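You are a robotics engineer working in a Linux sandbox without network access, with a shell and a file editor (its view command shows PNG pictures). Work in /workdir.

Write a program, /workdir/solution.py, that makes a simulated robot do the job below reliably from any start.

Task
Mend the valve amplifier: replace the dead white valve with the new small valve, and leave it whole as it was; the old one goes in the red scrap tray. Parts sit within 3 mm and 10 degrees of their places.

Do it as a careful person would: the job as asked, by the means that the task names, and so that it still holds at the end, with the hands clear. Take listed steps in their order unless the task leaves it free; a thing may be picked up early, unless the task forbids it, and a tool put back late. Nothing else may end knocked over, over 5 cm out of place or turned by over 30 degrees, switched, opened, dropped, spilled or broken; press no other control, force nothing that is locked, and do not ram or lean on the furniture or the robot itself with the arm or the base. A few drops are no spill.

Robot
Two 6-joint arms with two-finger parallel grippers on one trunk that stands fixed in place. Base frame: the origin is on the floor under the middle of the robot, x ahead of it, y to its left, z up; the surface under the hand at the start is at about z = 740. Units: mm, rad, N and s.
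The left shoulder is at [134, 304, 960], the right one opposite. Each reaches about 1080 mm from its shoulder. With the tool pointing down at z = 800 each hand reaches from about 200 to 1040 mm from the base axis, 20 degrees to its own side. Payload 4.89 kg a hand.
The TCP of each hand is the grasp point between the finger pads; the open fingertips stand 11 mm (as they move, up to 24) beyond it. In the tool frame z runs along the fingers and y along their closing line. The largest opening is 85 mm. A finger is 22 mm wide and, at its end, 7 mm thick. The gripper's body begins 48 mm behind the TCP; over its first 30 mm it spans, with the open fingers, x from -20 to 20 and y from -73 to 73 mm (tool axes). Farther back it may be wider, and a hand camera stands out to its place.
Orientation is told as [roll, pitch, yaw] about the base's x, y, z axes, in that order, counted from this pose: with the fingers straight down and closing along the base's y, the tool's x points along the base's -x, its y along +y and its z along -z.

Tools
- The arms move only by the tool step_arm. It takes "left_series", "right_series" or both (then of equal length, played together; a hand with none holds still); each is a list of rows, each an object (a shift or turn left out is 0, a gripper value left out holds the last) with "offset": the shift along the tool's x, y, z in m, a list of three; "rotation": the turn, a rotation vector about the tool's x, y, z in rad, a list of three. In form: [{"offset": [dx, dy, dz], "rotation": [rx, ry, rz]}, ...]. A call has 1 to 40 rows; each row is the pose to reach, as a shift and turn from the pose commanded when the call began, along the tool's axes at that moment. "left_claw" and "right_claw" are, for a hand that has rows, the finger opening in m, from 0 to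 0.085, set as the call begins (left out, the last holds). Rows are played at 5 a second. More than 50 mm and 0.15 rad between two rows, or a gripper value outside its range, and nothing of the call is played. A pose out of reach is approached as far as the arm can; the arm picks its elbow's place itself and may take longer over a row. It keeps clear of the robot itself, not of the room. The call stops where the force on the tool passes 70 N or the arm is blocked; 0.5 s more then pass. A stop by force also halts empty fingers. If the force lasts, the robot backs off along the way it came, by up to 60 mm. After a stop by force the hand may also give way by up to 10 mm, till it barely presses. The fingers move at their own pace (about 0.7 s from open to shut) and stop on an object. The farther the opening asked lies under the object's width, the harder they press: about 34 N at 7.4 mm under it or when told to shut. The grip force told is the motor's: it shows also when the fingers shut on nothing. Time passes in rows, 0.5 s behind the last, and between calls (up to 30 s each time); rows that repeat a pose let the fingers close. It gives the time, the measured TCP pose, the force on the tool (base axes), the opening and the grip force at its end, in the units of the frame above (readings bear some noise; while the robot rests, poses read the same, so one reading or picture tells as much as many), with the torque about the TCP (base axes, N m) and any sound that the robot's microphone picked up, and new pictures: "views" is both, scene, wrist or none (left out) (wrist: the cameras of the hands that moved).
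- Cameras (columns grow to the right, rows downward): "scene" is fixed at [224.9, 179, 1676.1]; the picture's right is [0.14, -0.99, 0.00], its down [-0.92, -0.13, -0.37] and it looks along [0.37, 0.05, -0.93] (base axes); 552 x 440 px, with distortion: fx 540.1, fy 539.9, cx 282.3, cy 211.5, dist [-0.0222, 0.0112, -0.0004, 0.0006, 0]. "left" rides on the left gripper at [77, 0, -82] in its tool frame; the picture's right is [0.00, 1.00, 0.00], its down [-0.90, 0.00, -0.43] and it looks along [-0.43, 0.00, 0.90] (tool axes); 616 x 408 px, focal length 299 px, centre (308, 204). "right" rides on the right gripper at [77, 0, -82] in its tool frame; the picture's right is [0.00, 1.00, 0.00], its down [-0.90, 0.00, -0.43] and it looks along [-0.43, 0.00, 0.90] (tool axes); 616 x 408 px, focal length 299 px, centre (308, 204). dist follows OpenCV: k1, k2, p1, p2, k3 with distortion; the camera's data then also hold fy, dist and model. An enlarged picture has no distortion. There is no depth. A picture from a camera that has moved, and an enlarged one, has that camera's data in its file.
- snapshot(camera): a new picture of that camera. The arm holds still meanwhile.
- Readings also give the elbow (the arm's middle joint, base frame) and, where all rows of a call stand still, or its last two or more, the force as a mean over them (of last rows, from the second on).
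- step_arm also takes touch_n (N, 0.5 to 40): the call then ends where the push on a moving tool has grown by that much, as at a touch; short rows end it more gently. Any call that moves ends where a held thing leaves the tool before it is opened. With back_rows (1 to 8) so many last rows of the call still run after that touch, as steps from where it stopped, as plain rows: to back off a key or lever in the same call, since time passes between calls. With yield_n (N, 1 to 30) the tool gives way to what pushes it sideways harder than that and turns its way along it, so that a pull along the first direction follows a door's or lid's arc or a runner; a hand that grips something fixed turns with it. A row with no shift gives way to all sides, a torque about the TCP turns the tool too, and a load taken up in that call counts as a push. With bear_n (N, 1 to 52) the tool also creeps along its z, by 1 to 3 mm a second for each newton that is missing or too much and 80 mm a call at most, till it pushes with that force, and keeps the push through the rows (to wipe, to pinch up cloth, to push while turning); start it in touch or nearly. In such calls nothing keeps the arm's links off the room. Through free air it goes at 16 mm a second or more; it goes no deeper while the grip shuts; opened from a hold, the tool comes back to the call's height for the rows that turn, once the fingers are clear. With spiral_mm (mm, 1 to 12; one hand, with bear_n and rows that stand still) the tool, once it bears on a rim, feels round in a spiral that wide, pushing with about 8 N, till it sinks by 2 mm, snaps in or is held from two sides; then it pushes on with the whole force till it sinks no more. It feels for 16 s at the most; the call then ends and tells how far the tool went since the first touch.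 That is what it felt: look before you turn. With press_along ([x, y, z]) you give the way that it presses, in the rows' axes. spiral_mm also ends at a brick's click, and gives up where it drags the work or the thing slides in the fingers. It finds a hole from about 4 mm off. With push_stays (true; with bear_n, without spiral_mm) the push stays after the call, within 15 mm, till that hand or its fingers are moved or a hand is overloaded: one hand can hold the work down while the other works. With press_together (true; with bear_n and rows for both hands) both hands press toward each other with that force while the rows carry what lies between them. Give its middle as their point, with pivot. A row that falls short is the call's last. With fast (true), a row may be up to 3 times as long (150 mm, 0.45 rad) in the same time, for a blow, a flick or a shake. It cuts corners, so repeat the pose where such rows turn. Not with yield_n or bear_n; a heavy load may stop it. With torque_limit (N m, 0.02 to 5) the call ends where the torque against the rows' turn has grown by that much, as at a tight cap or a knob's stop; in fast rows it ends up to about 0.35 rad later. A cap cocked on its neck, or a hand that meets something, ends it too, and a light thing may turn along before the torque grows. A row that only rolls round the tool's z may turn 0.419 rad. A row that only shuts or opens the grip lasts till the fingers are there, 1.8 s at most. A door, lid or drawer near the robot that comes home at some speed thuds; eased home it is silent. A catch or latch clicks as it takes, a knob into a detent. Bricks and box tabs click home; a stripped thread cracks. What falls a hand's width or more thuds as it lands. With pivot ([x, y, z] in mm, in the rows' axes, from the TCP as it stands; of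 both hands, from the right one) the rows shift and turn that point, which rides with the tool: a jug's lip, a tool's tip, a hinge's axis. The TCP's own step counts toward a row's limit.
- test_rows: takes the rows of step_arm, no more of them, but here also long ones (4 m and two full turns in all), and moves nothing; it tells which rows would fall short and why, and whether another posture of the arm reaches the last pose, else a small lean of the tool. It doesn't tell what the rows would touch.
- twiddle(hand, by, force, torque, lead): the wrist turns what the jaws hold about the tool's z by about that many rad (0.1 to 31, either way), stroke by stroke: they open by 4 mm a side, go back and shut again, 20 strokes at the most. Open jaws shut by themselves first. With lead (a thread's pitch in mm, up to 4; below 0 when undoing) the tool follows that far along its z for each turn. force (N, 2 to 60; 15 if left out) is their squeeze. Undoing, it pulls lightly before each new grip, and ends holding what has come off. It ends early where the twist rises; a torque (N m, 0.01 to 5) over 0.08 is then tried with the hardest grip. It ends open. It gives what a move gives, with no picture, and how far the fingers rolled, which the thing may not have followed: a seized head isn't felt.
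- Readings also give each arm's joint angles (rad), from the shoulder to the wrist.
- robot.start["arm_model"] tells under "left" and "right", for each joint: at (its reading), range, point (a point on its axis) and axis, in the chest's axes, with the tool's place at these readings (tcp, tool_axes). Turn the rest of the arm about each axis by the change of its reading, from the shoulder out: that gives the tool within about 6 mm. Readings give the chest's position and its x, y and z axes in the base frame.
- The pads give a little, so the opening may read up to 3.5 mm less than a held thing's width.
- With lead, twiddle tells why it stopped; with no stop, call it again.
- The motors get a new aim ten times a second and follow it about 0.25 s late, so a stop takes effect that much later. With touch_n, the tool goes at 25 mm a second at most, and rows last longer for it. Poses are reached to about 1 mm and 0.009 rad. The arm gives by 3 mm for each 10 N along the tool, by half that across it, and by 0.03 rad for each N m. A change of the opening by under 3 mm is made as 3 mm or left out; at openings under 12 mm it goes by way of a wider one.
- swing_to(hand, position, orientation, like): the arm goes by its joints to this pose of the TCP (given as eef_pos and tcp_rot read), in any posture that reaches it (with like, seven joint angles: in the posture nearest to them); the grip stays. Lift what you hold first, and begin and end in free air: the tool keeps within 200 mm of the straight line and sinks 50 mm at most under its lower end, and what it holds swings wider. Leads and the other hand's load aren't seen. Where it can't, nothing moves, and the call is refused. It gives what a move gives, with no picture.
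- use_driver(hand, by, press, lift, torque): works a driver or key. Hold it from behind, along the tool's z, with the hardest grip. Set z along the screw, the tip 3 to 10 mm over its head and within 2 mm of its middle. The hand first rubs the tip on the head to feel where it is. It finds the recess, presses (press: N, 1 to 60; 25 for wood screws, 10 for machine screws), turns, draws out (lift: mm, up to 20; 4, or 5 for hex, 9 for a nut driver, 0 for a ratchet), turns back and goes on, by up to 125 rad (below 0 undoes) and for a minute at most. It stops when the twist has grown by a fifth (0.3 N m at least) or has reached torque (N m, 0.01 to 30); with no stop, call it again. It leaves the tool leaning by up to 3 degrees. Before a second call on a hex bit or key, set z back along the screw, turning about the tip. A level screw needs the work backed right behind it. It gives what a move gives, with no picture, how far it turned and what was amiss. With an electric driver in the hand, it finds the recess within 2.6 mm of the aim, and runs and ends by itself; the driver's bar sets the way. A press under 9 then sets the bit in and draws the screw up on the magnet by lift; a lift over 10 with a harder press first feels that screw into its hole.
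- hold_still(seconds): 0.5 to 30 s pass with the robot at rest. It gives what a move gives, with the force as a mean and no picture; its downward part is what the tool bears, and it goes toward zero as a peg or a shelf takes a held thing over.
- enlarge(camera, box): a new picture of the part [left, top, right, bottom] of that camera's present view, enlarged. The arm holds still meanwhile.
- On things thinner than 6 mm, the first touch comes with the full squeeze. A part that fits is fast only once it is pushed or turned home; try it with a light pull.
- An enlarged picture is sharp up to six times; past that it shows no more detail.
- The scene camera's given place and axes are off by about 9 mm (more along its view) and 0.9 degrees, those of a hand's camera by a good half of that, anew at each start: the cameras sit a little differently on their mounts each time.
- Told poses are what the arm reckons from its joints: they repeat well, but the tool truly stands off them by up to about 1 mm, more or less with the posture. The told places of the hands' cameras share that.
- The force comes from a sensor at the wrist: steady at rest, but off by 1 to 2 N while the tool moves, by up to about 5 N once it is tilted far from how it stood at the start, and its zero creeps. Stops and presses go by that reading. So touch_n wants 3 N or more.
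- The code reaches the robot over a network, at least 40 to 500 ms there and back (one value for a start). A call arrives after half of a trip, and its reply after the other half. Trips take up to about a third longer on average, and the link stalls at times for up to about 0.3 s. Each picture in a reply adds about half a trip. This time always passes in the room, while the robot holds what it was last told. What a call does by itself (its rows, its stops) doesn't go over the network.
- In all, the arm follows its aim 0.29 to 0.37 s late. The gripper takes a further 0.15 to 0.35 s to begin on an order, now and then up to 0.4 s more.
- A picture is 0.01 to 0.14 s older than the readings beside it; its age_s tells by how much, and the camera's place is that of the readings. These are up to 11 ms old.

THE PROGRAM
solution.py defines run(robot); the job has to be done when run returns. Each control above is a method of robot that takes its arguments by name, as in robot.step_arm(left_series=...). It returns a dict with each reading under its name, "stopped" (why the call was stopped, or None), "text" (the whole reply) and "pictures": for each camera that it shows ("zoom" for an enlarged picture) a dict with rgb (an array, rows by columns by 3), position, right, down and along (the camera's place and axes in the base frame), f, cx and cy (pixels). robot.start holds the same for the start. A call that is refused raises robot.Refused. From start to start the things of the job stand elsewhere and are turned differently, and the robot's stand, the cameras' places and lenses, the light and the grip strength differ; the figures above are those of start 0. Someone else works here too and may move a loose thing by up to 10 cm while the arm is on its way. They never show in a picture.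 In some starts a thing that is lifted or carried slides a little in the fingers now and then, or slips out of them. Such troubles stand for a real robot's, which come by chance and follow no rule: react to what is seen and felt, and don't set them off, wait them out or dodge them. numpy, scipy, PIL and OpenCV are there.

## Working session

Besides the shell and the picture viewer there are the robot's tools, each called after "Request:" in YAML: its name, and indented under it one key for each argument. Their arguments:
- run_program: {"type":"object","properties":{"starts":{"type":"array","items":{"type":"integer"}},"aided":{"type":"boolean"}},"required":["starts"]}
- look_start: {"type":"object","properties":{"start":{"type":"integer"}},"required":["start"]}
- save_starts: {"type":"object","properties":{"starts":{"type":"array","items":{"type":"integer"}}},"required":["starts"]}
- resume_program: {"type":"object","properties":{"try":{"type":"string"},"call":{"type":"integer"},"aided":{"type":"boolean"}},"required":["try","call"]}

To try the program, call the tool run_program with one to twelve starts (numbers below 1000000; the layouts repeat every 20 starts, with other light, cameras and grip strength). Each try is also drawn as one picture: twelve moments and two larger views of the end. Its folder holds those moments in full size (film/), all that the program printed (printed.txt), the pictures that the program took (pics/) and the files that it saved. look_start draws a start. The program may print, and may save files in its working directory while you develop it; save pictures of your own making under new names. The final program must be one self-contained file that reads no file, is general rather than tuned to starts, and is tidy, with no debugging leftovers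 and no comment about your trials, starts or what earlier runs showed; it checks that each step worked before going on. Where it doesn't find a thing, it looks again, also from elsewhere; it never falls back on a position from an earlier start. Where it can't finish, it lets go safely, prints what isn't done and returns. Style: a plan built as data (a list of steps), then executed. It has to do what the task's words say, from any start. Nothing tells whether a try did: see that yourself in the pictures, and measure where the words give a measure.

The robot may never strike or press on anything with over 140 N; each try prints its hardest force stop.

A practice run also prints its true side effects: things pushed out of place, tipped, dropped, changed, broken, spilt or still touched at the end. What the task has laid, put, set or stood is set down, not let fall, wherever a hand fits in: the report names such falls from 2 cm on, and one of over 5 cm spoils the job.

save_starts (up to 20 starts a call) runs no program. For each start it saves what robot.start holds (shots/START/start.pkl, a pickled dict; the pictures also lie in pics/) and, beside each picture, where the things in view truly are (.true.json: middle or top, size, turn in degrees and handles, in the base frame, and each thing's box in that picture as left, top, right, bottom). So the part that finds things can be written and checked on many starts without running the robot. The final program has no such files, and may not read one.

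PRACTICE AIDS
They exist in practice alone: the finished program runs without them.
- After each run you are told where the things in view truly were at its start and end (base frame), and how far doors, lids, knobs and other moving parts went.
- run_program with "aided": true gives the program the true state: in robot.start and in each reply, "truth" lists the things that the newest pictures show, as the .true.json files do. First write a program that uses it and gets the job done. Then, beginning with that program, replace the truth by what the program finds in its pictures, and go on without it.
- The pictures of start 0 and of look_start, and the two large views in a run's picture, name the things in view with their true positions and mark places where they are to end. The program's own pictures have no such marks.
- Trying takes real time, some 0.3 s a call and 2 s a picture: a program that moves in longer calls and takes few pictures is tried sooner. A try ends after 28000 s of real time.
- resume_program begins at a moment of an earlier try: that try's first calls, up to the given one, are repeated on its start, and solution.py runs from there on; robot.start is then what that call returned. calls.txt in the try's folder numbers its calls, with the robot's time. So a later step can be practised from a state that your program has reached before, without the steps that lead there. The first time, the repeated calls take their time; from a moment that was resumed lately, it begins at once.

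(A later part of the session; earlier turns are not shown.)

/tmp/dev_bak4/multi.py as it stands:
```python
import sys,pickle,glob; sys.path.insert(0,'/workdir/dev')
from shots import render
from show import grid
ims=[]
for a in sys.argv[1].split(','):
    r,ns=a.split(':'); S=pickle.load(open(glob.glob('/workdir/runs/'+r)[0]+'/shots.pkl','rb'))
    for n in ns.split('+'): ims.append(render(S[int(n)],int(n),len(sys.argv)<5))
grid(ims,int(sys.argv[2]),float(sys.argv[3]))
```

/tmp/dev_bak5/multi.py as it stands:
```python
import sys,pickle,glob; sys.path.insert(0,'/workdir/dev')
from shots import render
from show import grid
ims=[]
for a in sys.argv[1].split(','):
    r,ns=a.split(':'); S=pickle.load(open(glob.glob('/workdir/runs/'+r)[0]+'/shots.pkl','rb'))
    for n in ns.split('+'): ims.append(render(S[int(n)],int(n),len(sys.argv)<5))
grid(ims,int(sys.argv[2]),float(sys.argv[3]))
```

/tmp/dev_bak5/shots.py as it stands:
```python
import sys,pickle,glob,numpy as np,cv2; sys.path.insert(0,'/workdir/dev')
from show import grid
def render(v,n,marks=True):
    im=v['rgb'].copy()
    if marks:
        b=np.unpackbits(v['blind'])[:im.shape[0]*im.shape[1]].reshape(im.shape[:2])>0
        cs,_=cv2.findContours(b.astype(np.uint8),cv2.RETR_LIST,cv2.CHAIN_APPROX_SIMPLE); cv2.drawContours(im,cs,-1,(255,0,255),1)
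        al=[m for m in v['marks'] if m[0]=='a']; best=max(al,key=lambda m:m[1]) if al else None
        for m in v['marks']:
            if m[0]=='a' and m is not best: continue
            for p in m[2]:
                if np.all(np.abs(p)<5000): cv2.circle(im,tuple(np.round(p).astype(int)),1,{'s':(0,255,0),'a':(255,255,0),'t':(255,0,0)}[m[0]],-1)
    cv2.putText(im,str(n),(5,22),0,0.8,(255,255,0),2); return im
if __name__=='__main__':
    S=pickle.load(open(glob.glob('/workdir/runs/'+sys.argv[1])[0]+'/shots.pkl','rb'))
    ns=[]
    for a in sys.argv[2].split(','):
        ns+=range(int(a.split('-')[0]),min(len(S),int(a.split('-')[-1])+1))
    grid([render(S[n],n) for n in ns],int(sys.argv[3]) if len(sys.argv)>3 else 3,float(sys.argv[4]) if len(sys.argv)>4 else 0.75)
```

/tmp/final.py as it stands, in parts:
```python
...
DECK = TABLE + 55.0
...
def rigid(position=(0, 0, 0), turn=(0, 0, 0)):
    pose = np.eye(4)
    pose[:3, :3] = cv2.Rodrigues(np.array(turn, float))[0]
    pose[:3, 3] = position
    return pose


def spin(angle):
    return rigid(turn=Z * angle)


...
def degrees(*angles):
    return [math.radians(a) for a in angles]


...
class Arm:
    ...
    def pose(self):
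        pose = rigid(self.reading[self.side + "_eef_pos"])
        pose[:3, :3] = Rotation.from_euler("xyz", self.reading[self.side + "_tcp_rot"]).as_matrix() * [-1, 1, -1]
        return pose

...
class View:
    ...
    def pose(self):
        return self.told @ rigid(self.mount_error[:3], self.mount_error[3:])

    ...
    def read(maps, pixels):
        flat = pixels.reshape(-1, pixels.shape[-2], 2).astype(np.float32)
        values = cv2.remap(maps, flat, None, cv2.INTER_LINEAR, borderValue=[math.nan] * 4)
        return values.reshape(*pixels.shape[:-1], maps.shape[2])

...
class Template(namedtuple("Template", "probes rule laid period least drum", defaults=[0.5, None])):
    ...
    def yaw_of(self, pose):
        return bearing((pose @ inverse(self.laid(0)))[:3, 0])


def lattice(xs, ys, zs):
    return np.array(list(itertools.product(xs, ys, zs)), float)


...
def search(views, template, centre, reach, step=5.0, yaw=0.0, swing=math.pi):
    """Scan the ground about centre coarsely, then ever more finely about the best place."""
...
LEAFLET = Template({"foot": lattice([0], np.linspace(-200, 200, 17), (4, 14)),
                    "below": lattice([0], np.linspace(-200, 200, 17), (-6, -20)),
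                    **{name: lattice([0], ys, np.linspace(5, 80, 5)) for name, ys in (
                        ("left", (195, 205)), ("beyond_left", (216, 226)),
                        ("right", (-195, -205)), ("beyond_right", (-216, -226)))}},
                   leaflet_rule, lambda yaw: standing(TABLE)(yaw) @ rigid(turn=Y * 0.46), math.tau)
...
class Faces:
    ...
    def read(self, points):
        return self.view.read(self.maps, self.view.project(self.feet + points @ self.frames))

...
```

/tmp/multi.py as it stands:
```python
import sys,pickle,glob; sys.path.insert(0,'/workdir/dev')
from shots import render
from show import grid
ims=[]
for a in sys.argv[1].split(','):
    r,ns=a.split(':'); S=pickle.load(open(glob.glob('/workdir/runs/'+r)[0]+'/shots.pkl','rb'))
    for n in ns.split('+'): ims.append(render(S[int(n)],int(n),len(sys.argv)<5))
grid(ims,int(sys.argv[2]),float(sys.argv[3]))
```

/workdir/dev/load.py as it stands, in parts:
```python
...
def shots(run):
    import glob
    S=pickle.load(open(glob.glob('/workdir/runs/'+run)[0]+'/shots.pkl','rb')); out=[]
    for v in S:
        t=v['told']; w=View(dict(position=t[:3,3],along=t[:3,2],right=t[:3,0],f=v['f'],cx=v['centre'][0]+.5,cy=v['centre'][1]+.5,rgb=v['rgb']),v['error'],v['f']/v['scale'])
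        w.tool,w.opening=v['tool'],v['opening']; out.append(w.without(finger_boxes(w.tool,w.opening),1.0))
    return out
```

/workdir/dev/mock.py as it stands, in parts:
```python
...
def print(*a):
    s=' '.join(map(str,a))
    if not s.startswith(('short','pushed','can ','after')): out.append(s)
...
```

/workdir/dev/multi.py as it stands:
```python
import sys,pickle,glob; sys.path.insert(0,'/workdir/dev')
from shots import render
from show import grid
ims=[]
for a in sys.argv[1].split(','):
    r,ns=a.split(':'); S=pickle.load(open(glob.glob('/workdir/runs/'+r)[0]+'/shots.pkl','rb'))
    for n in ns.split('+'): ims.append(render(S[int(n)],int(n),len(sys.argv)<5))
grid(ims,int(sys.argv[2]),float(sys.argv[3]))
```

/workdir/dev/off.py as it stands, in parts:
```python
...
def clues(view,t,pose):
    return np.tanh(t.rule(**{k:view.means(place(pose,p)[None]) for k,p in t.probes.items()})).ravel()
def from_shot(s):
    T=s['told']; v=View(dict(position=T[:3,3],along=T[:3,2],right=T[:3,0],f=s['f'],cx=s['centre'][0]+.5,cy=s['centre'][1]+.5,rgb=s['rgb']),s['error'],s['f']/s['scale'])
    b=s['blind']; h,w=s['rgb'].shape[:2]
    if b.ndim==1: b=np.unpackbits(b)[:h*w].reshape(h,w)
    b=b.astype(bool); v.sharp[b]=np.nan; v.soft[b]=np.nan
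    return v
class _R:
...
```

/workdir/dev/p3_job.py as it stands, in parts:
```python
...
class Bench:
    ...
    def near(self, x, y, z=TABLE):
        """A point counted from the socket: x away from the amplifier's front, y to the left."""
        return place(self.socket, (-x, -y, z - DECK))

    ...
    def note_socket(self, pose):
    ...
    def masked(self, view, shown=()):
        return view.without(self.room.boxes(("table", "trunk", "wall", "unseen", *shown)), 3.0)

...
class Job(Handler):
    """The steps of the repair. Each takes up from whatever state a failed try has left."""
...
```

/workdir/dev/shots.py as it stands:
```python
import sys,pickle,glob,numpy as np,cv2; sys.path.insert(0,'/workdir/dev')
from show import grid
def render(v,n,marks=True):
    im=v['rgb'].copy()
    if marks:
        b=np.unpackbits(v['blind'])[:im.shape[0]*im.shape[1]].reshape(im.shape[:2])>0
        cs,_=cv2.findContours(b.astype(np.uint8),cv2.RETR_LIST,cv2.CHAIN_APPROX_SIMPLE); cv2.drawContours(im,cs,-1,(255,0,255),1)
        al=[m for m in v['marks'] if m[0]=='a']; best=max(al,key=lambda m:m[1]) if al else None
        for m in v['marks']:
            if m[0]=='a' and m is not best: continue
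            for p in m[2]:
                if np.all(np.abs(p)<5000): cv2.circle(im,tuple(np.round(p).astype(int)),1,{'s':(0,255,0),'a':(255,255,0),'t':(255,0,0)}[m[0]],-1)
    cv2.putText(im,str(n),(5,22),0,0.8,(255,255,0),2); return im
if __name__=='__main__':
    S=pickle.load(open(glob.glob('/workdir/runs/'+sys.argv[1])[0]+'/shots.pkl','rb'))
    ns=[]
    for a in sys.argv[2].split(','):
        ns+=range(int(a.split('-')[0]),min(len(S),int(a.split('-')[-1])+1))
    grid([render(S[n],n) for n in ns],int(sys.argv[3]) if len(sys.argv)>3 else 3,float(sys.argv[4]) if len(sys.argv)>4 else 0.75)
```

```bash
cd /workdir && n=$(grep -m1 INJECT runs/029_start227/log.txt | cut -c2-4); W=165 dev/lg 029_start227 $n $((n+75)) | grep -v "search\|align\|reach cost 0" | head -70
```

```text
107 truth dead [691, 33, 817] -90.0 91
107 reach cost 1.08 [701.5 32.3 826.1] z[0 0 -100] x[-100 0 0]
107 INJECT dead valve gap
107 note dead valve lost mid [691.7 32.6 818.8] z[100. 0. 4.]
108 truth dead [702, 34, 766] -77.0 67
108 truth red scrap tray [716, -27, 756] -77.0 0
109 note dead valve lost mid [691.7 32.6 818.8] z[100. 0. 4.]
111 hunt [45] 0.72 mid [701.3 34.2 752. ] [95. 2. 32.] w 1.03
112 reach cost 1.04 [649.2 25.1 878.4] z[24 -6 -97] x[-76 -64 -15]
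114 reach cost 1.56 [651.2 16.9 878.4] z[18 17 -97] x[-97 20 -15]
117 hunt [46, 47, 48] 0.54 mid [702.7 33. 767.1] [87. -4. 49.] w 0.87
117 note dead valve lying mid [702.1 33.8 768.3] z[88. 2. 48.]
118 reach cost -0.32 [724.2 14.4 850.5] z[-5 27 -96] x[-98 -18 0]
120 truth dead [694, 34, 756] -92.0 92
120 truth red scrap tray [608, -35, 756] -82.0 0
121 truth red scrap tray [608, -36, 756] -82.0 0
122 note dead valve lying mid [542.2 29.6 768.3] z[88. 2. 48.]
122 note dead valve lost mid [542.2 29.6 768.3] z[88. 2. 48.]
128 hunt [49, 50, 51] 0.26 mid [593.9 42.2 820.6] [-10. -91. 40.] w -0.14
130 hunt [52] 0.44 mid [544.9 164.3 815.8] [-16. 33. -93.] w 0.05
132 hunt [53] 0.41 mid [559.7 -15.7 770. ] [-6. 6. -100.] w -0.25
134 hunt [54] 0.70 mid [696.2 34.6 754.2] [99. -3. 15.] w 0.70
137 reach cost 1.49 [646.2 17.4 880.6] z[18 17 -97] x[-97 20 -15]
140 hunt [55, 56, 57] 0.68 mid [694. 33.9 757.3] [100. 1. -0.] w 0.61
140 note dead valve lying mid [694. 34.2 755.5] z[100. -1. -2.]
142 arm 25 {'touch_n': 4} [678, 25.9, 801.9] [0.173, 0.021, -0.014] F [-0.3, -1.3, -0.3] o 17.7 stopped in row 14 (left hand): TOUCH
143 truth red scrap tray [459, -36, 756] -80.0 0
144 note dead valve lying mid [534. 36. 755.5] z[100. -1. -2.]
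144 note dead valve lost mid [534. 36. 755.5] z[100. -1. -2.]
150 hunt [58, 59, 60] 0.22 mid [525. 10.1 757. ] [96. 19. 23.] w -0.03
152 hunt [61] 0.44 mid [542.2 164.1 818.4] [-16. 32. -93.] w -0.01
154 hunt [62] 0.41 mid [515.3 -51.7 773.6] [-14. -12. -98.] w -0.06
156 hunt [63] 0.76 mid [696.6 35. 752.5] [98. -5. 19.] w 0.78
157 reach cost 1.01 [644.6 26. 878.9] z[24 -6 -97] x[-76 -64 -15]
159 reach cost 1.48 [646.6 17.8 878.9] z[18 17 -97] x[-97 20 -15]
162 hunt [64, 65, 66] 0.71 mid [693.9 33.6 758.9] [100. 1. -5.] w 0.62
162 note dead valve lying mid [694.3 34.4 755.8] z[100. -1. -1.]
164 arm 25 {'touch_n': 4} [677.4, 25.9, 802.3] [0.175, 0.014, -0.009] F [-0.1, -0.8, 0.1] o 18.0 stopped in row 15 (left hand): TOUCH
165 truth red scrap tray [454, -37, 756] -79.0 0
166 truth red scrap tray [450, -38, 756] -77.0 0
167 note dead valve lying mid [534.3 35.6 755.8] z[100. -1. -1.]
167 note dead valve lost mid [534.3 35.6 755.8] z[100. -1. -1.]
173 hunt [67, 68, 69] 0.20 mid [510.6 16.5 753.7] [90. 41. 14.] w 0.16
175 hunt [70] 0.43 mid [544.1 163. 820.6] [-15. 32. -94.] w -0.00
177 hunt [71] 0.40 mid [511.1 -46.4 796.4] [-17. -10. -98.] w -0.02
179 hunt [72] 0.76 mid [696.1 34. 757.1] [98. -3. 19.] w 0.69
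182 reach cost 1.49 [646.1 16.8 883.5] z[18 17 -97] x[-97 20 -15]
```

View /workdir/runs/029_start227/film.png

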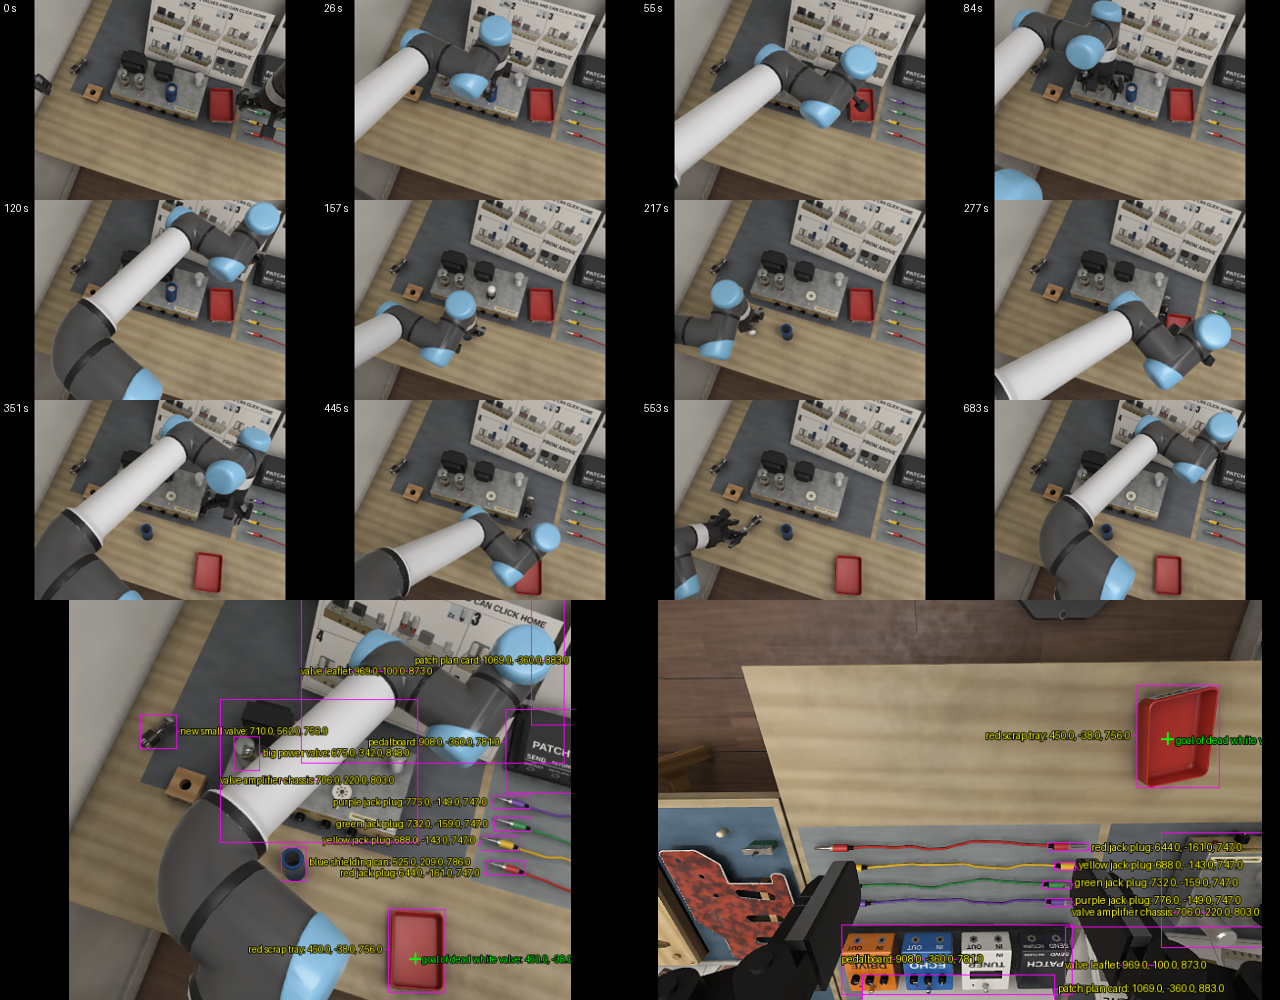

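```bash
cd /workdir && grep "search.*foot" runs/029_start227/log.txt; n=190; W=175 dev/lg 029_start227 $n 290 all | grep -v "search\|align\|reach cost\|hunt" | awk '/arm/{print; next} /PRINT|truth/{print}' | sed 's/{.left_claw.: 0.085}//' | tail -50
```

```text
[  7  11.3]   search [0, 1, 2] foot 0.50 [972.5 177.3 740. ] -10
223 arm 13  [508.7, 302.1, 885] [-0.003, -0.154, 1.199] F [0.1, 0.4, 0.4] o 84.7 
225 arm 20  [509.5, 388.6, 885.1] [0.004, -0.154, -1.201] F [0.2, 0.4, 0.4] o 84.7 
227 arm 12  [547.2, 345.3, 891] [-0.004, 0.347, -0.003] F [-0.4, 0.3, 0.2] o 84.7 
229 arm 22 {'left_claw': 0.048} [479.5, 383.5, 813.2] [0.188, 0.698, 2.73] F [0.5, 0.9, 0.4] o 47.9 
231 arm 2 {} [486.4, 377, 801.4] [0.188, 0.698, 2.728] F [0, 0.6, 0.5] o 47.9 
232 arm 9 {'touch_n': 10} [506.8, 360.2, 772] [0.187, 0.698, 2.728] F [0.3, 0.8, -0.2] o 47.9 
233 arm 3 {'left_claw': 0.019} [506.8, 360.2, 771.9] [0.18, 0.693, 2.723] F [0.7, 0.9, 0] o 28.9 
235 arm 9 {} [507, 360.2, 811.3] [0.18, 0.693, 2.723] F [0.5, 1.2, -0.7] o 28.9 
235 truth dead [526, 346, 795] 56.0 92
236 PRINT got: dead valve hand
237 arm 40 {} [643.8, 73.1, 873.7] [0.665, -0.091, -1.45] F [0.2, 0.9, 0] o 28.9 
237 truth dead [660, 81, 851] -101.0 57
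238 arm 18 {} [694, -30.6, 818.3] [0, 0.716, -2.888] F [0.5, 0.7, -0.2] o 28.9 
238 truth dead [717, -25, 802] 101.0 93
240 truth dead [717, -25, 803] 101.0 93
241 arm 28 {} [771.5, -110.5, 878.4] [-0.197, 0.15, -0.006] F [-0.1, 0.4, 0.1] o 28.9 
241 truth dead [759, -116, 853] -64.0 62
243 arm 17 {} [798.9, 116.4, 897.6] [0, 0.351, 0] F [0.3, 0.2, 0.1] o 28.9 
243 truth dead [782, 116, 874] -71.0 72
245 arm 11 {} [641.4, 122.3, 897.7] [-0.002, 0.356, 1] F [0.4, 0.3, 0.2] o 28.9 
245 truth dead [632, 108, 874] -14.0 73
247 arm 20 {} [608.9, -180.2, 867.7] [0.201, 0.351, -0.997] F [0, 0.1, -0.1] o 28.9 
247 truth dead [605, -164, 845] -128.0 73
248 truth dead [605, -163, 845] -128.0 73
248 PRINT play: dead valve the tray is not to be seen
249 arm 26 {} [507.4, 334.5, 824.4] [0, 0.707, -2.618] F [0.9, 0.6, -0.4] o 28.9 
249 truth dead [527, 346, 808] 117.0 93
251 arm 2 {} [507.3, 334.4, 824.4] [0.002, 0.716, -2.616] F [0.8, 0.9, -0.2] o 28.9 
252 arm 26 {'touch_n': 5} [507.5, 334.4, 772.2] [0.002, 0.716, -2.616] F [0.8, 0.4, 0.9] o 28.9 stopped in row 17 (left hand): TOUCH
252 truth dead [528, 346, 756] 117.0 92
253 arm 3 {'left_claw': 0.042} [507.5, 334.4, 772.2] [0.002, 0.716, -2.616] F [0.6, 0.2, 0.7] o 41.5 
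253 truth dead [524, 352, 756] 114.0 92
254 arm 7 {} [475.6, 317.2, 813] [0.002, 0.716, -2.616] F [1.1, 0.6, 0.3] o 41.5 
254 truth dead [523, 353, 756] 112.0 92
255 arm 34  [864.2, -17.6, 927.4] [-0.199, -0.15, 1.196] F [0.3, 1, 0.2] o 84.7 
257 arm 20  [888.6, 58.3, 930.8] [0.001, -0.147, -1.201] F [0.4, 0.2, 0.6] o 84.7 
259 arm 11  [873.5, 43.2, 932.4] [-0.197, -0.052, -0.002] F [0.1, 0.3, 0.5] o 84.7 
261 arm 4  [868.8, 16, 945.6] [0.002, -0.201, 0] F [0.1, 0.4, 0.2] o 84.7 
263 arm 7  [886.6, 12.9, 890.3] [-0.203, -0.15, 0.702] F [0.2, 0.8, 0.8] o 84.7 
265 arm 16  [897.4, 55.5, 889.9] [0.197, -0.15, -1.199] F [0.7, 0.6, 0.7] o 84.7 
267 arm 11  [874.3, 22.2, 884.5] [-0.002, -0.302, 0.002] F [0.5, 0.9, 0.6] o 84.7 
269 arm 11  [861.1, -12.7, 913] [-0.193, -0.152, 1.199] F [0.2, 1.2, 0.1] o 84.7 
271 arm 20  [885.6, 62.7, 915.9] [0.005, -0.148, -1.199] F [0, 0.4, 0.3] o 84.7 
273 arm 11  [869.7, 47.2, 917.2] [-0.2, -0.047, -0.004] F [0.4, 0.5, 0.5] o 84.7 
275 arm 5  [817.2, -15.4, 945.2] [0.002, -0.201, 0] F [0.5, 0.5, 0.7] o 84.7 
277 arm 7  [887.1, -40.3, 895.5] [-0.199, -0.152, 0.698] F [0.5, 0.7, 0.6] o 84.7 
279 arm 16  [898.4, 1.4, 895.6] [0.199, -0.154, -1.195] F [-0.1, 1.1, 1.2] o 84.7 
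281 arm 11  [875.1, -31.2, 889.5] [-0.004, -0.305, 0] F [0.2, 1.1, 0.4] o 84.7 
282 PRINT play: new valve the arm has no room there
282 PRINT The valve is replaced.
```

```bash
cd /workdir && cat > /tmp/t21.py <<'EOF'
import json,glob,re,os,math
T={}
for k in range(20):
    for f in glob.glob(f'shots/{k}/pics/*.true.json'):
        d=json.load(open(f)); d=d if isinstance(d,list) else d.get('things',d)
        for t in d:
            if 'leaflet' in t['name']: T[k]=(t['centre'],t['yaw'],t.get('size'),t.get('tilt'))
print(T)
for d in sorted(glob.glob('runs/02[1-9]_*')+glob.glob('runs/01[6-9]_*')):
    if not os.path.exists(d+'/log.txt'): continue
    s=int(d.split('start')[1]); L=open(d+'/log.txt').read()
    m=re.search(r'foot (-?[\d.]+) \[ *([-\d.]+) +([-\d.]+).*\] (-?\d+)',L); c=re.search(r'truth blue shielding can \[([\d.]+), ([\d.]+)',L)
    if m and c:
        sx,sy=float(c[1]),float(c[2]); t=T.get(s%20)
        print(d[5:],s%20,m[1],'rel %.0f %.0f yaw %s'%(float(m[2])-sx,float(m[3])-sy,m[4]), '' if not t else 'true %.0f %.0f yaw %.0f'%(t[0][0]-66-sx,t[0][1]-sy,t[1]+90))
EOF
python /tmp/t21.py | sort -k2,2n | cut -c1-200 | awk '{k=$2" "int($5/15)" "int($6/15); if(!(k in s)){s[k]=1; print}}'
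```

```text
018_start20 0 0.59 rel 218 67 yaw 1 
{13: ([900.0, 311.0, 873.0], -93.0, [420.0, 193.0, 265.0], 0), 18: ([801.0, 240.0, 873.0], -87.0, [420.0, 193.0, 265.0], 0)}
016_start1 1 0.70 rel 166 62 yaw -1 
024_start201 1 0.58 rel 135 77 yaw -11 
028_start221 1 0.69 rel 161 60 yaw -2 
018_start22 2 0.59 rel 240 71 yaw -1 
019_start42 2 0.67 rel 232 70 yaw -3 
018_start23 3 0.53 rel 198 95 yaw 10 
024_start203 3 0.50 rel 192 103 yaw 10 
016_start4 4 0.60 rel 203 124 yaw 1 
016_start5 5 0.67 rel 198 -20 yaw -10 
024_start205 5 0.72 rel 189 -9 yaw -10 
018_start26 6 0.59 rel 192 140 yaw 4 
025_start206 6 0.62 rel 201 135 yaw 4 
029_start226 6 0.50 rel 330 139 yaw 1 
018_start27 7 0.50 rel 156 -40 yaw -3 
025_start207 7 0.50 rel 160 -48 yaw -3 
029_start227 7 0.50 rel 298 12 yaw -10 
016_start8 8 0.66 rel 252 -31 yaw -2 
025_start208 8 0.67 rel 248 -29 yaw -1 
018_start29 9 0.63 rel 245 48 yaw 4 
019_start49 9 0.62 rel 236 49 yaw 3 
018_start30 10 0.67 rel 249 118 yaw 6 
024_start210 10 0.63 rel 246 134 yaw 4 
018_start31 11 0.65 rel 183 52 yaw -7 
019_start51 11 0.65 rel 178 56 yaw -7 
018_start32 12 0.60 rel 198 151 yaw 6 
017_start13 13 0.56 rel 187 149 yaw -3 true 209 146 yaw -3
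026_start213 13 0.59 rel 188 151 yaw -3 true 209 146 yaw -3
017_start14 14 0.56 rel 248 -66 yaw 1 
016_start15 15 0.65 rel 216 102 yaw 11 
026_start215 15 0.61 rel 228 100 yaw 12 
018_start36 16 0.65 rel 205 132 yaw -6 
018_start37 17 0.67 rel 190 155 yaw 11 
019_start57 17 0.69 rel 196 159 yaw 11 
016_start18 18 0.61 rel 180 121 yaw 3 true 210 125 yaw 3
028_start218 18 0.63 rel 183 119 yaw 3 true 210 125 yaw 3
018_start39 19 0.70 rel 157 77 yaw 1 
019_start59 19 0.58 rel 147 76 yaw 1 
```

```bash
cd /workdir && python dev/multi.py 029_start227:0+1+2,029_start226:0+1+2,025_start207:0+1+2 3 0.8
```

```text
(no output)
```

View /workdir/pics/m.png

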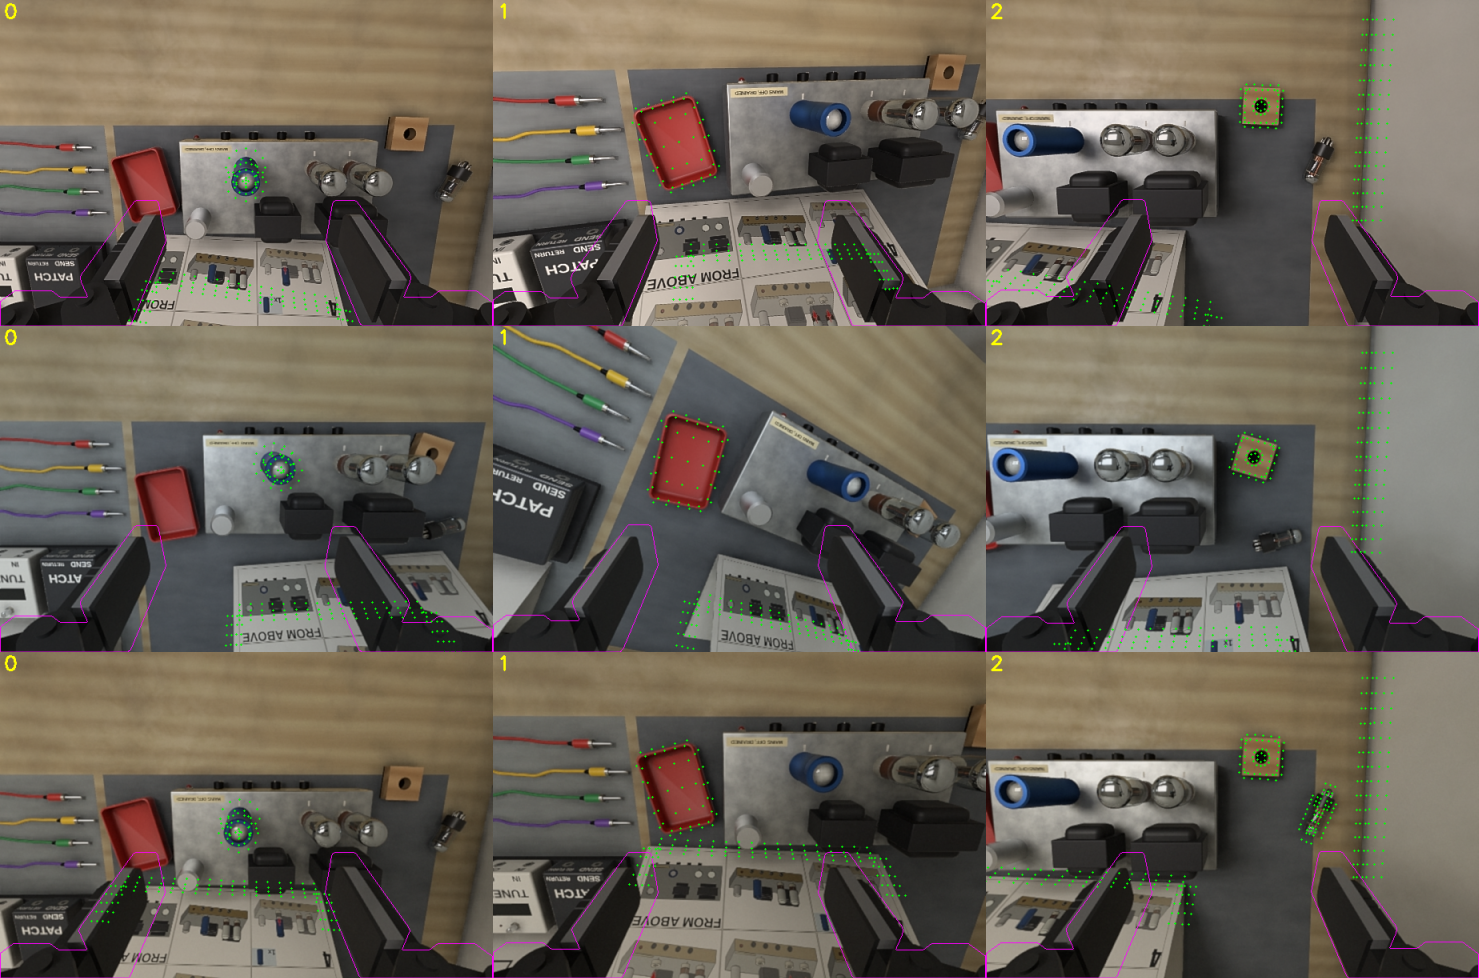

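```bash
cd /workdir && cat > /tmp/t22.py <<'EOF'
exec(open('/workdir/dev/off.py').read())
import re
cases=[]
for d in sorted(glob.glob('runs/02[1-9]_*')+glob.glob('runs/01[6-9]_*')):
    if not os.path.exists(d+'/shots.pkl'): continue
    s=int(d.split('start')[1]); L=open(d+'/log.txt').read()
    m=re.search(r'search \[([\d, ]+)\] foot',L); c=re.search(r'truth blue shielding can \[([\d.]+), ([\d.]+)',L)
    if not(m and c): continue
    S=pickle.load(open(d+'/shots.pkl','rb')); ns=[int(n) for n in m[1].split(',')]
    sh=[dict(S[n],error=np.zeros(6)) for n in ns]
    cases.append((s,d[5:],float(c[1]),float(c[2]),sh))
seen={}; cases=[c for c in cases if seen.setdefault(c[0],c[1])==c[1]]
pickle.dump(cases,open('/tmp/leaf.pkl','wb')); print(len(cases))
EOF
python /tmp/t22.py; cat > /tmp/t23.py <<'EOF'
exec(open('/workdir/dev/off.py').read())
cases=pickle.load(open('/tmp/leaf.pkl','rb'))
def rule(foot, below, ground, left, beyond_left, right, beyond_right):
    return [(foot.shade - below.shade) / 0.9, (foot.shade - ground.shade) / 0.9, (left.shade - beyond_left.shade) / 0.9, (right.shade - beyond_right.shade) / 0.9]
T=LEAFLET._replace(probes={**LEAFLET.probes,'ground':lattice([0],np.linspace(-200,200,17),(-35,-50,-65))},rule=rule)
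r=_R(); r.start=pickle.load(open('/workdir/shots/0/start.pkl','rb'))
half=int(sys.argv[1])
for s,name,sx,sy,sh in sorted(cases,key=lambda c:c[0]%20):
    if s%2!=half: continue
    j=Job(r); j.note_socket(rigid((sx,sy,DECK))@spin(math.pi)); vs=[j.masked(from_shot(x)) for x in sh]
    f=search(vs,T,j.near(220,60),(100,200),8,0,0.3); g=search(vs,T,j.near(220,60),(100,200),8,0,0.3) if 0 else None
    far=search(vs,T,f.pose[:3,3]+X*110,(60,120),8,0,0.3)
    print(s%20,s,'%.2f %.0f %.0f %.0f (%.2f)'%(f.score,f.pose[0,3]-sx,f.pose[1,3]-sy,math.degrees(T.yaw_of(f.pose)),far.score),flush=True)
EOF
(python /tmp/t23.py 0 > /tmp/a.txt & python /tmp/t23.py 1 > /tmp/b.txt; wait); cat /tmp/a.txt /tmp/b.txt | sort -n | awk '{k=$1; $1=""; a[k]=a[k]" |"$0} END{for(i=0;i<20;i++) print i,a[i]}'
```

```text
50
0  | 20 0.59 218 68 1 (0.46) | 200 0.61 221 70 1 (0.43) | 220 0.60 216 74 0 (0.48)
1  | 1 0.72 166 61 -1 (0.39) | 201 0.71 161 62 -2 (0.41) | 221 0.71 160 61 -3 (0.45)
2  | 202 0.62 240 69 -3 (0.53) | 222 0.47 262 199 4 (0.40) | 42 0.63 233 69 -2 (0.51)
3  | 203 0.49 195 105 8 (0.42) | 223 0.54 194 97 8 (0.48) | 23 0.53 202 97 8 (0.43)
4  | 204 0.57 200 120 2 (0.40) | 224 0.54 208 125 2 (0.41) | 4 0.60 203 126 1 (0.41) | 44 0.61 202 125 1 (0.38)
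5  | 205 0.68 189 -9 -10 (0.42) | 45 0.66 194 -17 -10 (0.40) | 5 0.64 198 -20 -10 (0.45)
6  | 206 0.61 202 135 4 (0.48) | 226 0.51 211 144 8 (0.48) | 26 0.58 192 140 4 (0.40)
7  | 207 0.52 160 -50 -3 (0.40) | 227 0.49 161 -41 -2 (0.47) | 27 0.56 146 -38 1 (0.33)
8  | 208 0.63 248 -29 -1 (0.65) | 8 0.63 261 -29 -4 (0.45)
9  | 209 0.62 243 46 4 (0.47) | 49 0.61 236 52 3 (0.42)
10  | 210 0.58 242 133 4 (0.42) | 30 0.65 250 118 6 (0.35)
11  | 211 0.52 194 46 -7 (0.43) | 31 0.64 184 52 -7 (0.44) | 51 0.63 178 55 -7 (0.40)
12  | 212 0.53 202 163 7 (0.46) | 52 0.60 203 158 8 (0.42)
13  | 13 0.58 188 149 -3 (0.41) | 213 0.58 187 151 -3 (0.41)
14  | 14 0.57 248 -66 1 (0.46) | 214 0.53 251 -69 1 (0.41)
15  | 15 0.58 219 99 11 (0.47) | 215 0.59 228 99 12 (0.41)
16  | 216 0.53 208 132 -6 (0.37) | 36 0.63 205 133 -6 (0.36)
17  | 217 0.68 196 152 11 (0.51) | 57 0.66 196 159 11 (0.57)
18  | 18 0.61 181 121 3 (0.33) | 218 0.63 183 119 3 (0.43)
19  | 219 0.72 151 76 1 (0.38) | 59 0.60 137 77 -3 (0.43)
```

```bash
cd /workdir && sed -i 's|(foot.shade - ground.shade) / 0.9|(foot.shade - ground.shade) / 0.4 - 1|' /tmp/t23.py && (python /tmp/t23.py 0 > /tmp/a.txt & python /tmp/t23.py 1 > /tmp/b.txt; wait); cat /tmp/a.txt /tmp/b.txt | sort -n | awk '{k=$1; $1=""; a[k]=a[k]" |"$0} END{for(i=0;i<20;i++) print i,a[i]}'; python dev/multi.py 028_start222:0+1+2 3 0.8
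```

```text
0  | 20 0.55 219 72 0 (0.42) | 200 0.57 221 70 1 (0.39) | 220 0.56 216 74 0 (0.44)
1  | 1 0.74 166 61 -1 (0.34) | 201 0.73 161 62 -2 (0.33) | 221 0.73 160 61 -3 (0.39)
2  | 202 0.59 240 69 -3 (0.47) | 222 0.41 259 60 1 (0.43) | 42 0.58 232 69 -3 (0.46)
3  | 203 0.45 195 105 8 (0.32) | 223 0.50 195 97 8 (0.35) | 23 0.50 202 97 8 (0.26)
4  | 204 0.52 200 121 2 (0.36) | 224 0.52 208 125 2 (0.24) | 4 0.56 203 126 1 (0.28) | 44 0.56 202 125 1 (0.32)
5  | 205 0.65 191 -9 -11 (0.39) | 45 0.63 191 -18 -9 (0.33) | 5 0.59 198 -20 -10 (0.38)
6  | 206 0.57 202 136 4 (0.29) | 226 0.49 213 144 8 (0.37) | 26 0.52 192 140 4 (0.38)
7  | 207 0.49 160 -49 -3 (0.29) | 227 0.42 161 -41 -2 (0.34) | 27 0.54 146 -38 1 (0.28)
8  | 208 0.58 248 -28 -1 (0.60) | 8 0.58 262 -30 -4 (0.28)
9  | 209 0.58 243 46 4 (0.40) | 49 0.57 238 56 2 (0.34)
10  | 210 0.48 258 132 8 (0.36) | 30 0.62 250 118 6 (0.25)
11  | 211 0.49 194 47 -7 (0.39) | 31 0.63 184 52 -7 (0.39) | 51 0.61 178 55 -7 (0.31)
12  | 212 0.48 202 164 7 (0.42) | 52 0.54 208 158 9 (0.10)
13  | 13 0.57 188 149 -3 (0.34) | 213 0.56 190 151 -2 (0.33)
14  | 14 0.54 248 -66 2 (0.42) | 214 0.48 252 -69 1 (0.36)
15  | 15 0.52 225 97 13 (0.30) | 215 0.55 229 99 12 (0.22)
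16  | 216 0.49 209 132 -6 (0.31) | 36 0.61 205 133 -6 (0.27)
17  | 217 0.67 196 152 11 (0.51) | 57 0.61 203 160 13 (0.58)
18  | 18 0.60 181 121 3 (0.05) | 218 0.62 183 119 3 (0.22)
19  | 219 0.72 157 76 0 (0.29) | 59 0.65 148 72 2 (0.37)
```

View /workdir/pics/m.png

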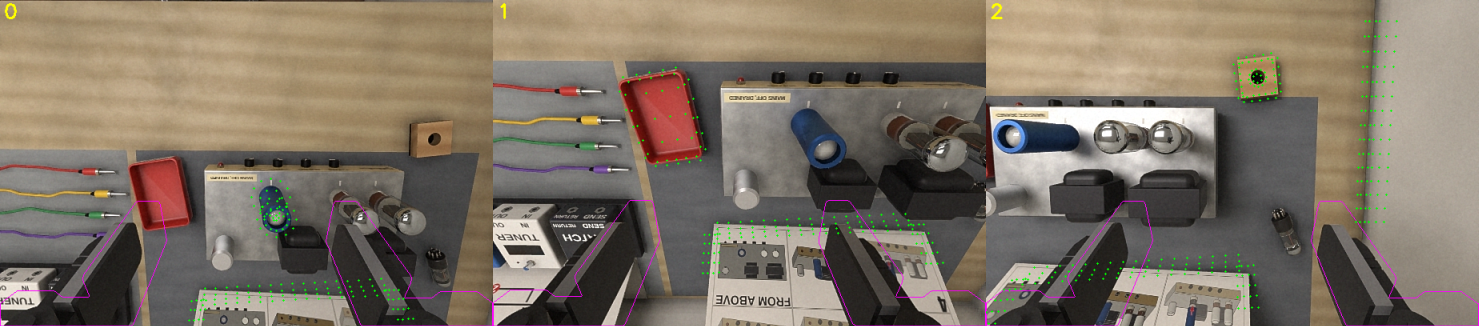

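```bash
cd /workdir && cat > /tmp/t23.py <<'EOF'
exec(open('/workdir/dev/off.py').read())
cases=pickle.load(open('/tmp/leaf.pkl','rb'))
def rule(foot, ground, left, beyond_left, right, beyond_right):
    return [(foot.shade - ground.shade) / 0.7, (foot.shade - ground.shade) / 0.7,
            (left.shade - beyond_left.shade) / 0.7, (right.shade - beyond_right.shade) / 0.7]
def rule(foot, below, ground, left, beyond_left, right, beyond_right):
    return [(foot.shade - below.shade) / 0.6 - 0.3, (foot.shade - ground.shade) / 0.6 - 0.3, (left.shade - beyond_left.shade) / 0.6, (right.shade - beyond_right.shade) / 0.6]
W=np.linspace(-200,200,17)
T=LEAFLET._replace(probes={"foot":lattice([0],W,(4,10,16)),"below":lattice([0],W,(-6,-14,-22)),'ground':lattice([0],W,(-40,-60)),
  **{name: lattice([0], ys, np.linspace(5, 80, 5)) for name, ys in (("left", (185,195, 205)), ("beyond_left", (216, 226,236)),("right", (-185,-195, -205)), ("beyond_right", (-216, -226,-236)))}},rule=rule)
r=_R(); r.start=pickle.load(open('/workdir/shots/0/start.pkl','rb'))
half=int(sys.argv[1])
for s,name,sx,sy,sh in sorted(cases,key=lambda c:c[0]%20):
    if s%2!=half: continue
    j=Job(r); j.note_socket(rigid((sx,sy,DECK))@spin(math.pi)); vs=[j.masked(from_shot(x)) for x in sh]
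    f=search(vs,T,j.near(220,60),(100,200),8,0,0.3)
    far=search(vs,T,f.pose[:3,3]+X*110,(60,120),8,0,0.3)
    cl=np.nanmean([clues(v,T,f.pose) for v in vs],axis=0)
    print(s%20,s,'%.2f %.0f %.0f %.0f (%.2f)'%(f.score,f.pose[0,3]-sx,f.pose[1,3]-sy,math.degrees(T.yaw_of(f.pose)),far.score),''.join('-' if np.isnan(c) else str(int(max(c,0)*10)) for c in cl),flush=True)
EOF
(python /tmp/t23.py 0 > /tmp/a.txt 2>/dev/null & python /tmp/t23.py 1 > /tmp/b.txt 2>/dev/null; wait); cat /tmp/a.txt /tmp/b.txt | sort -n | awk '{k=$1; $1=""; a[k]=a[k]" |"$0} END{for(i=0;i<20;i++) print i,a[i]}'
```

```text
0  | 20 0.67 221 66 -1 (0.52) 7666 | 200 0.68 221 69 1 (0.54) 7576 | 220 0.68 217 74 -1 (0.52) 7576
1  | 1 0.75 138 77 -10 (0.47) 7876 | 201 0.74 138 74 -10 (0.43) 6885 | 221 0.71 136 75 -10 (0.46) 6885
2  | 202 0.67 240 69 -3 (0.56) 7576 | 222 0.55 247 62 -2 (0.52) 6445 | 42 0.70 233 69 -3 (0.54) 6577
3  | 203 0.58 195 105 8 (0.43) 6545 | 223 0.62 195 97 8 (0.50) 7564 | 23 0.62 202 97 8 (0.40) 6656
4  | 204 0.58 201 120 2 (0.49) 6573 | 224 0.62 209 124 3 (0.58) 7665 | 4 0.67 204 126 1 (0.41) 6586 | 44 0.66 202 125 1 (0.47) 6585
5  | 205 0.74 192 -8 -11 (0.46) 5598 | 45 0.71 193 -18 -10 (0.52) 6586 | 5 0.69 198 -20 -9 (0.48) 6586
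6  | 206 0.66 202 135 4 (0.45) 6576 | 226 0.46 206 128 4 (0.41) 6532 | 26 0.61 192 140 4 (0.43) 6475
7  | 207 0.57 161 -50 -3 (0.35) 668- | 227 0.53 162 -39 -2 (0.52) 558- | 27 0.56 147 -37 2 (0.34) 569-
8  | 208 0.69 248 -28 -1 (0.70) 6596 | 8 0.70 263 -32 -2 (0.47) 6596
9  | 209 0.70 243 50 4 (0.49) 6586 | 49 0.68 235 50 3 (0.51) 6585
10  | 210 0.62 246 134 5 (0.47) 5387 | 30 0.72 250 118 6 (0.39) 6677
11  | 211 0.59 194 46 -7 (0.44) 6664 | 31 0.71 184 52 -7 (0.49) 6686 | 51 0.70 178 55 -7 (0.43) 6686
12  | 212 0.59 202 163 7 (0.49) 6556 | 52 0.67 203 158 8 (0.41) 6577
13  | 13 0.65 190 149 -4 (0.46) 7755 | 213 0.65 190 150 -3 (0.47) 7665
14  | 14 0.61 248 -66 1 (0.47) 768- | 214 0.57 254 -69 2 (0.39) 658-
15  | 15 0.65 223 96 13 (0.44) 5477 | 215 0.66 229 99 12 (0.41) 6567
16  | 216 0.59 209 131 -6 (0.37) 6555 | 36 0.71 205 132 -6 (0.38) 7686
17  | 217 0.75 196 153 11 (0.57) 7687 | 57 0.72 198 159 12 (0.63) 6587
18  | 18 0.69 181 121 3 (0.34) 6686 | 218 0.70 183 119 3 (0.39) 6686
19  | 219 0.80 152 77 1 (0.43) 8886 | 59 0.70 146 78 1 (0.48) 7775
```

```bash
cd /workdir && cat > /tmp/t24.py <<'EOF'
exec(open('/workdir/dev/off.py').read())
cases=pickle.load(open('/tmp/leaf.pkl','rb'))
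def rule(foot, below, ground, left, beyond_left, right, beyond_right):
    def paler(paper, mat): return (paper.shade - mat.shade) + 2 * (paper.warm - mat.warm)
    return [paler(foot,below) / 0.8, paler(foot,ground) / 0.5 - 1, (left.shade - beyond_left.shade) / 0.6, (right.shade - beyond_right.shade) / 0.6]
W=np.linspace(-200,200,17)
T=LEAFLET._replace(probes={**LEAFLET.probes,'ground':lattice([0],W,(-35,-50,-65))},rule=rule)
r=_R(); r.start=pickle.load(open('/workdir/shots/0/start.pkl','rb'))
half=int(sys.argv[1])
for s,name,sx,sy,sh in sorted(cases,key=lambda c:c[0]%20):
    if s%2!=half: continue
    j=Job(r); j.note_socket(rigid((sx,sy,DECK))@spin(math.pi)); vs=[j.masked(from_shot(x)) for x in sh]
    f=search(vs,T,j.near(220,60),(100,200),8,0,0.3)
    far=search(vs,T,f.pose[:3,3]+X*110,(60,120),8,0,0.3)
    cl=np.nanmean([clues(v,T,f.pose) for v in vs],axis=0)
    print(s%20,s,'%.2f %.0f %.0f %.0f (%.2f)'%(f.score,f.pose[0,3]-sx,f.pose[1,3]-sy,math.degrees(T.yaw_of(f.pose)),far.score),''.join('-' if np.isnan(c) else str(int(max(c,0)*10)) for c in cl),flush=True)
EOF
(python /tmp/t24.py 0 > /tmp/a.txt 2>/dev/null & python /tmp/t24.py 1 > /tmp/b.txt 2>/dev/null; wait); cat /tmp/a.txt /tmp/b.txt | sort -n | awk '{k=$1; $1=""; a[k]=a[k]" |"$0} END{for(i=0;i<20;i++) print i,a[i]}'
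```

```text
0  | 20 0.70 218 68 1 (0.45) 8586 | 200 0.73 221 70 1 (0.42) 8587 | 220 0.71 216 73 0 (0.46) 8577
1  | 1 0.84 166 61 -1 (0.22) 8897 | 201 0.83 161 62 -2 (0.11) 8897 | 221 0.83 160 61 -3 (0.17) 8896
2  | 202 0.73 240 69 -3 (0.53) 8587 | 222 0.55 262 199 4 (0.38) 4385 | 42 0.73 232 69 -3 (0.47) 8488
3  | 203 0.57 195 105 8 (0.32) 8535 | 223 0.63 194 97 8 (0.26) 8465 | 23 0.64 202 97 8 (0.11) 8556
4  | 204 0.66 200 120 2 (0.36) 8485 | 224 0.64 208 125 2 (0.26) 8655 | 4 0.71 210 124 2 (0.34) 6687 | 44 0.72 202 125 1 (0.30) 8487
5  | 205 0.77 191 -8 -11 (0.28) 6599 | 45 0.78 191 -18 -9 (0.21) 8587 | 5 0.75 198 -20 -10 (0.22) 7597
6  | 206 0.71 202 135 4 (0.22) 8577 | 226 0.61 213 144 8 (0.30) 6673 | 26 0.67 192 140 4 (0.39) 7386
7  | 207 0.44 160 -47 5 (0.25) 239- | 227 0.41 175 -43 2 (0.30) 248- | 27 0.32 131 -37 13 (0.36) 35--
8  | 208 0.72 248 -28 -1 (0.39) 8496 | 8 0.72 265 -33 -3 (0.13) 6597
9  | 209 0.73 243 46 4 (0.39) 7587 | 49 0.72 238 56 2 (0.38) 7586
10  | 210 0.67 242 134 4 (0.34) 7288 | 30 0.76 250 118 6 (0.06) 8588
11  | 211 0.61 194 46 -7 (0.41) 7564 | 31 0.76 184 52 -7 (0.43) 8687 | 51 0.75 178 55 -7 (0.32) 7587
12  | 212 0.61 202 163 7 (0.48) 7456 | 52 0.71 203 159 8 (0.06) 7577
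13  | 13 0.69 188 148 -3 (0.37) 8676 | 213 0.69 190 150 -2 (0.39) 8576
14  | 14 0.64 248 -66 2 (0.41) 859- | 214 0.59 252 -68 1 (0.25) 749-
15  | 15 0.67 225 97 13 (0.27) 5488 | 215 0.70 229 99 12 (0.14) 8568
16  | 216 0.62 208 132 -6 (0.32) 8456 | 36 0.75 205 133 -6 (0.27) 8587
17  | 217 0.75 199 155 10 (0.52) 8487 | 57 0.70 207 165 11 (0.59) 5697
18  | 18 0.73 181 121 3 (-0.20) 7687 | 218 0.75 183 119 3 (0.13) 8686
19  | 219 0.82 157 75 0 (-0.05) 7897 | 59 0.73 130 85 -5 (0.18) 8677
```

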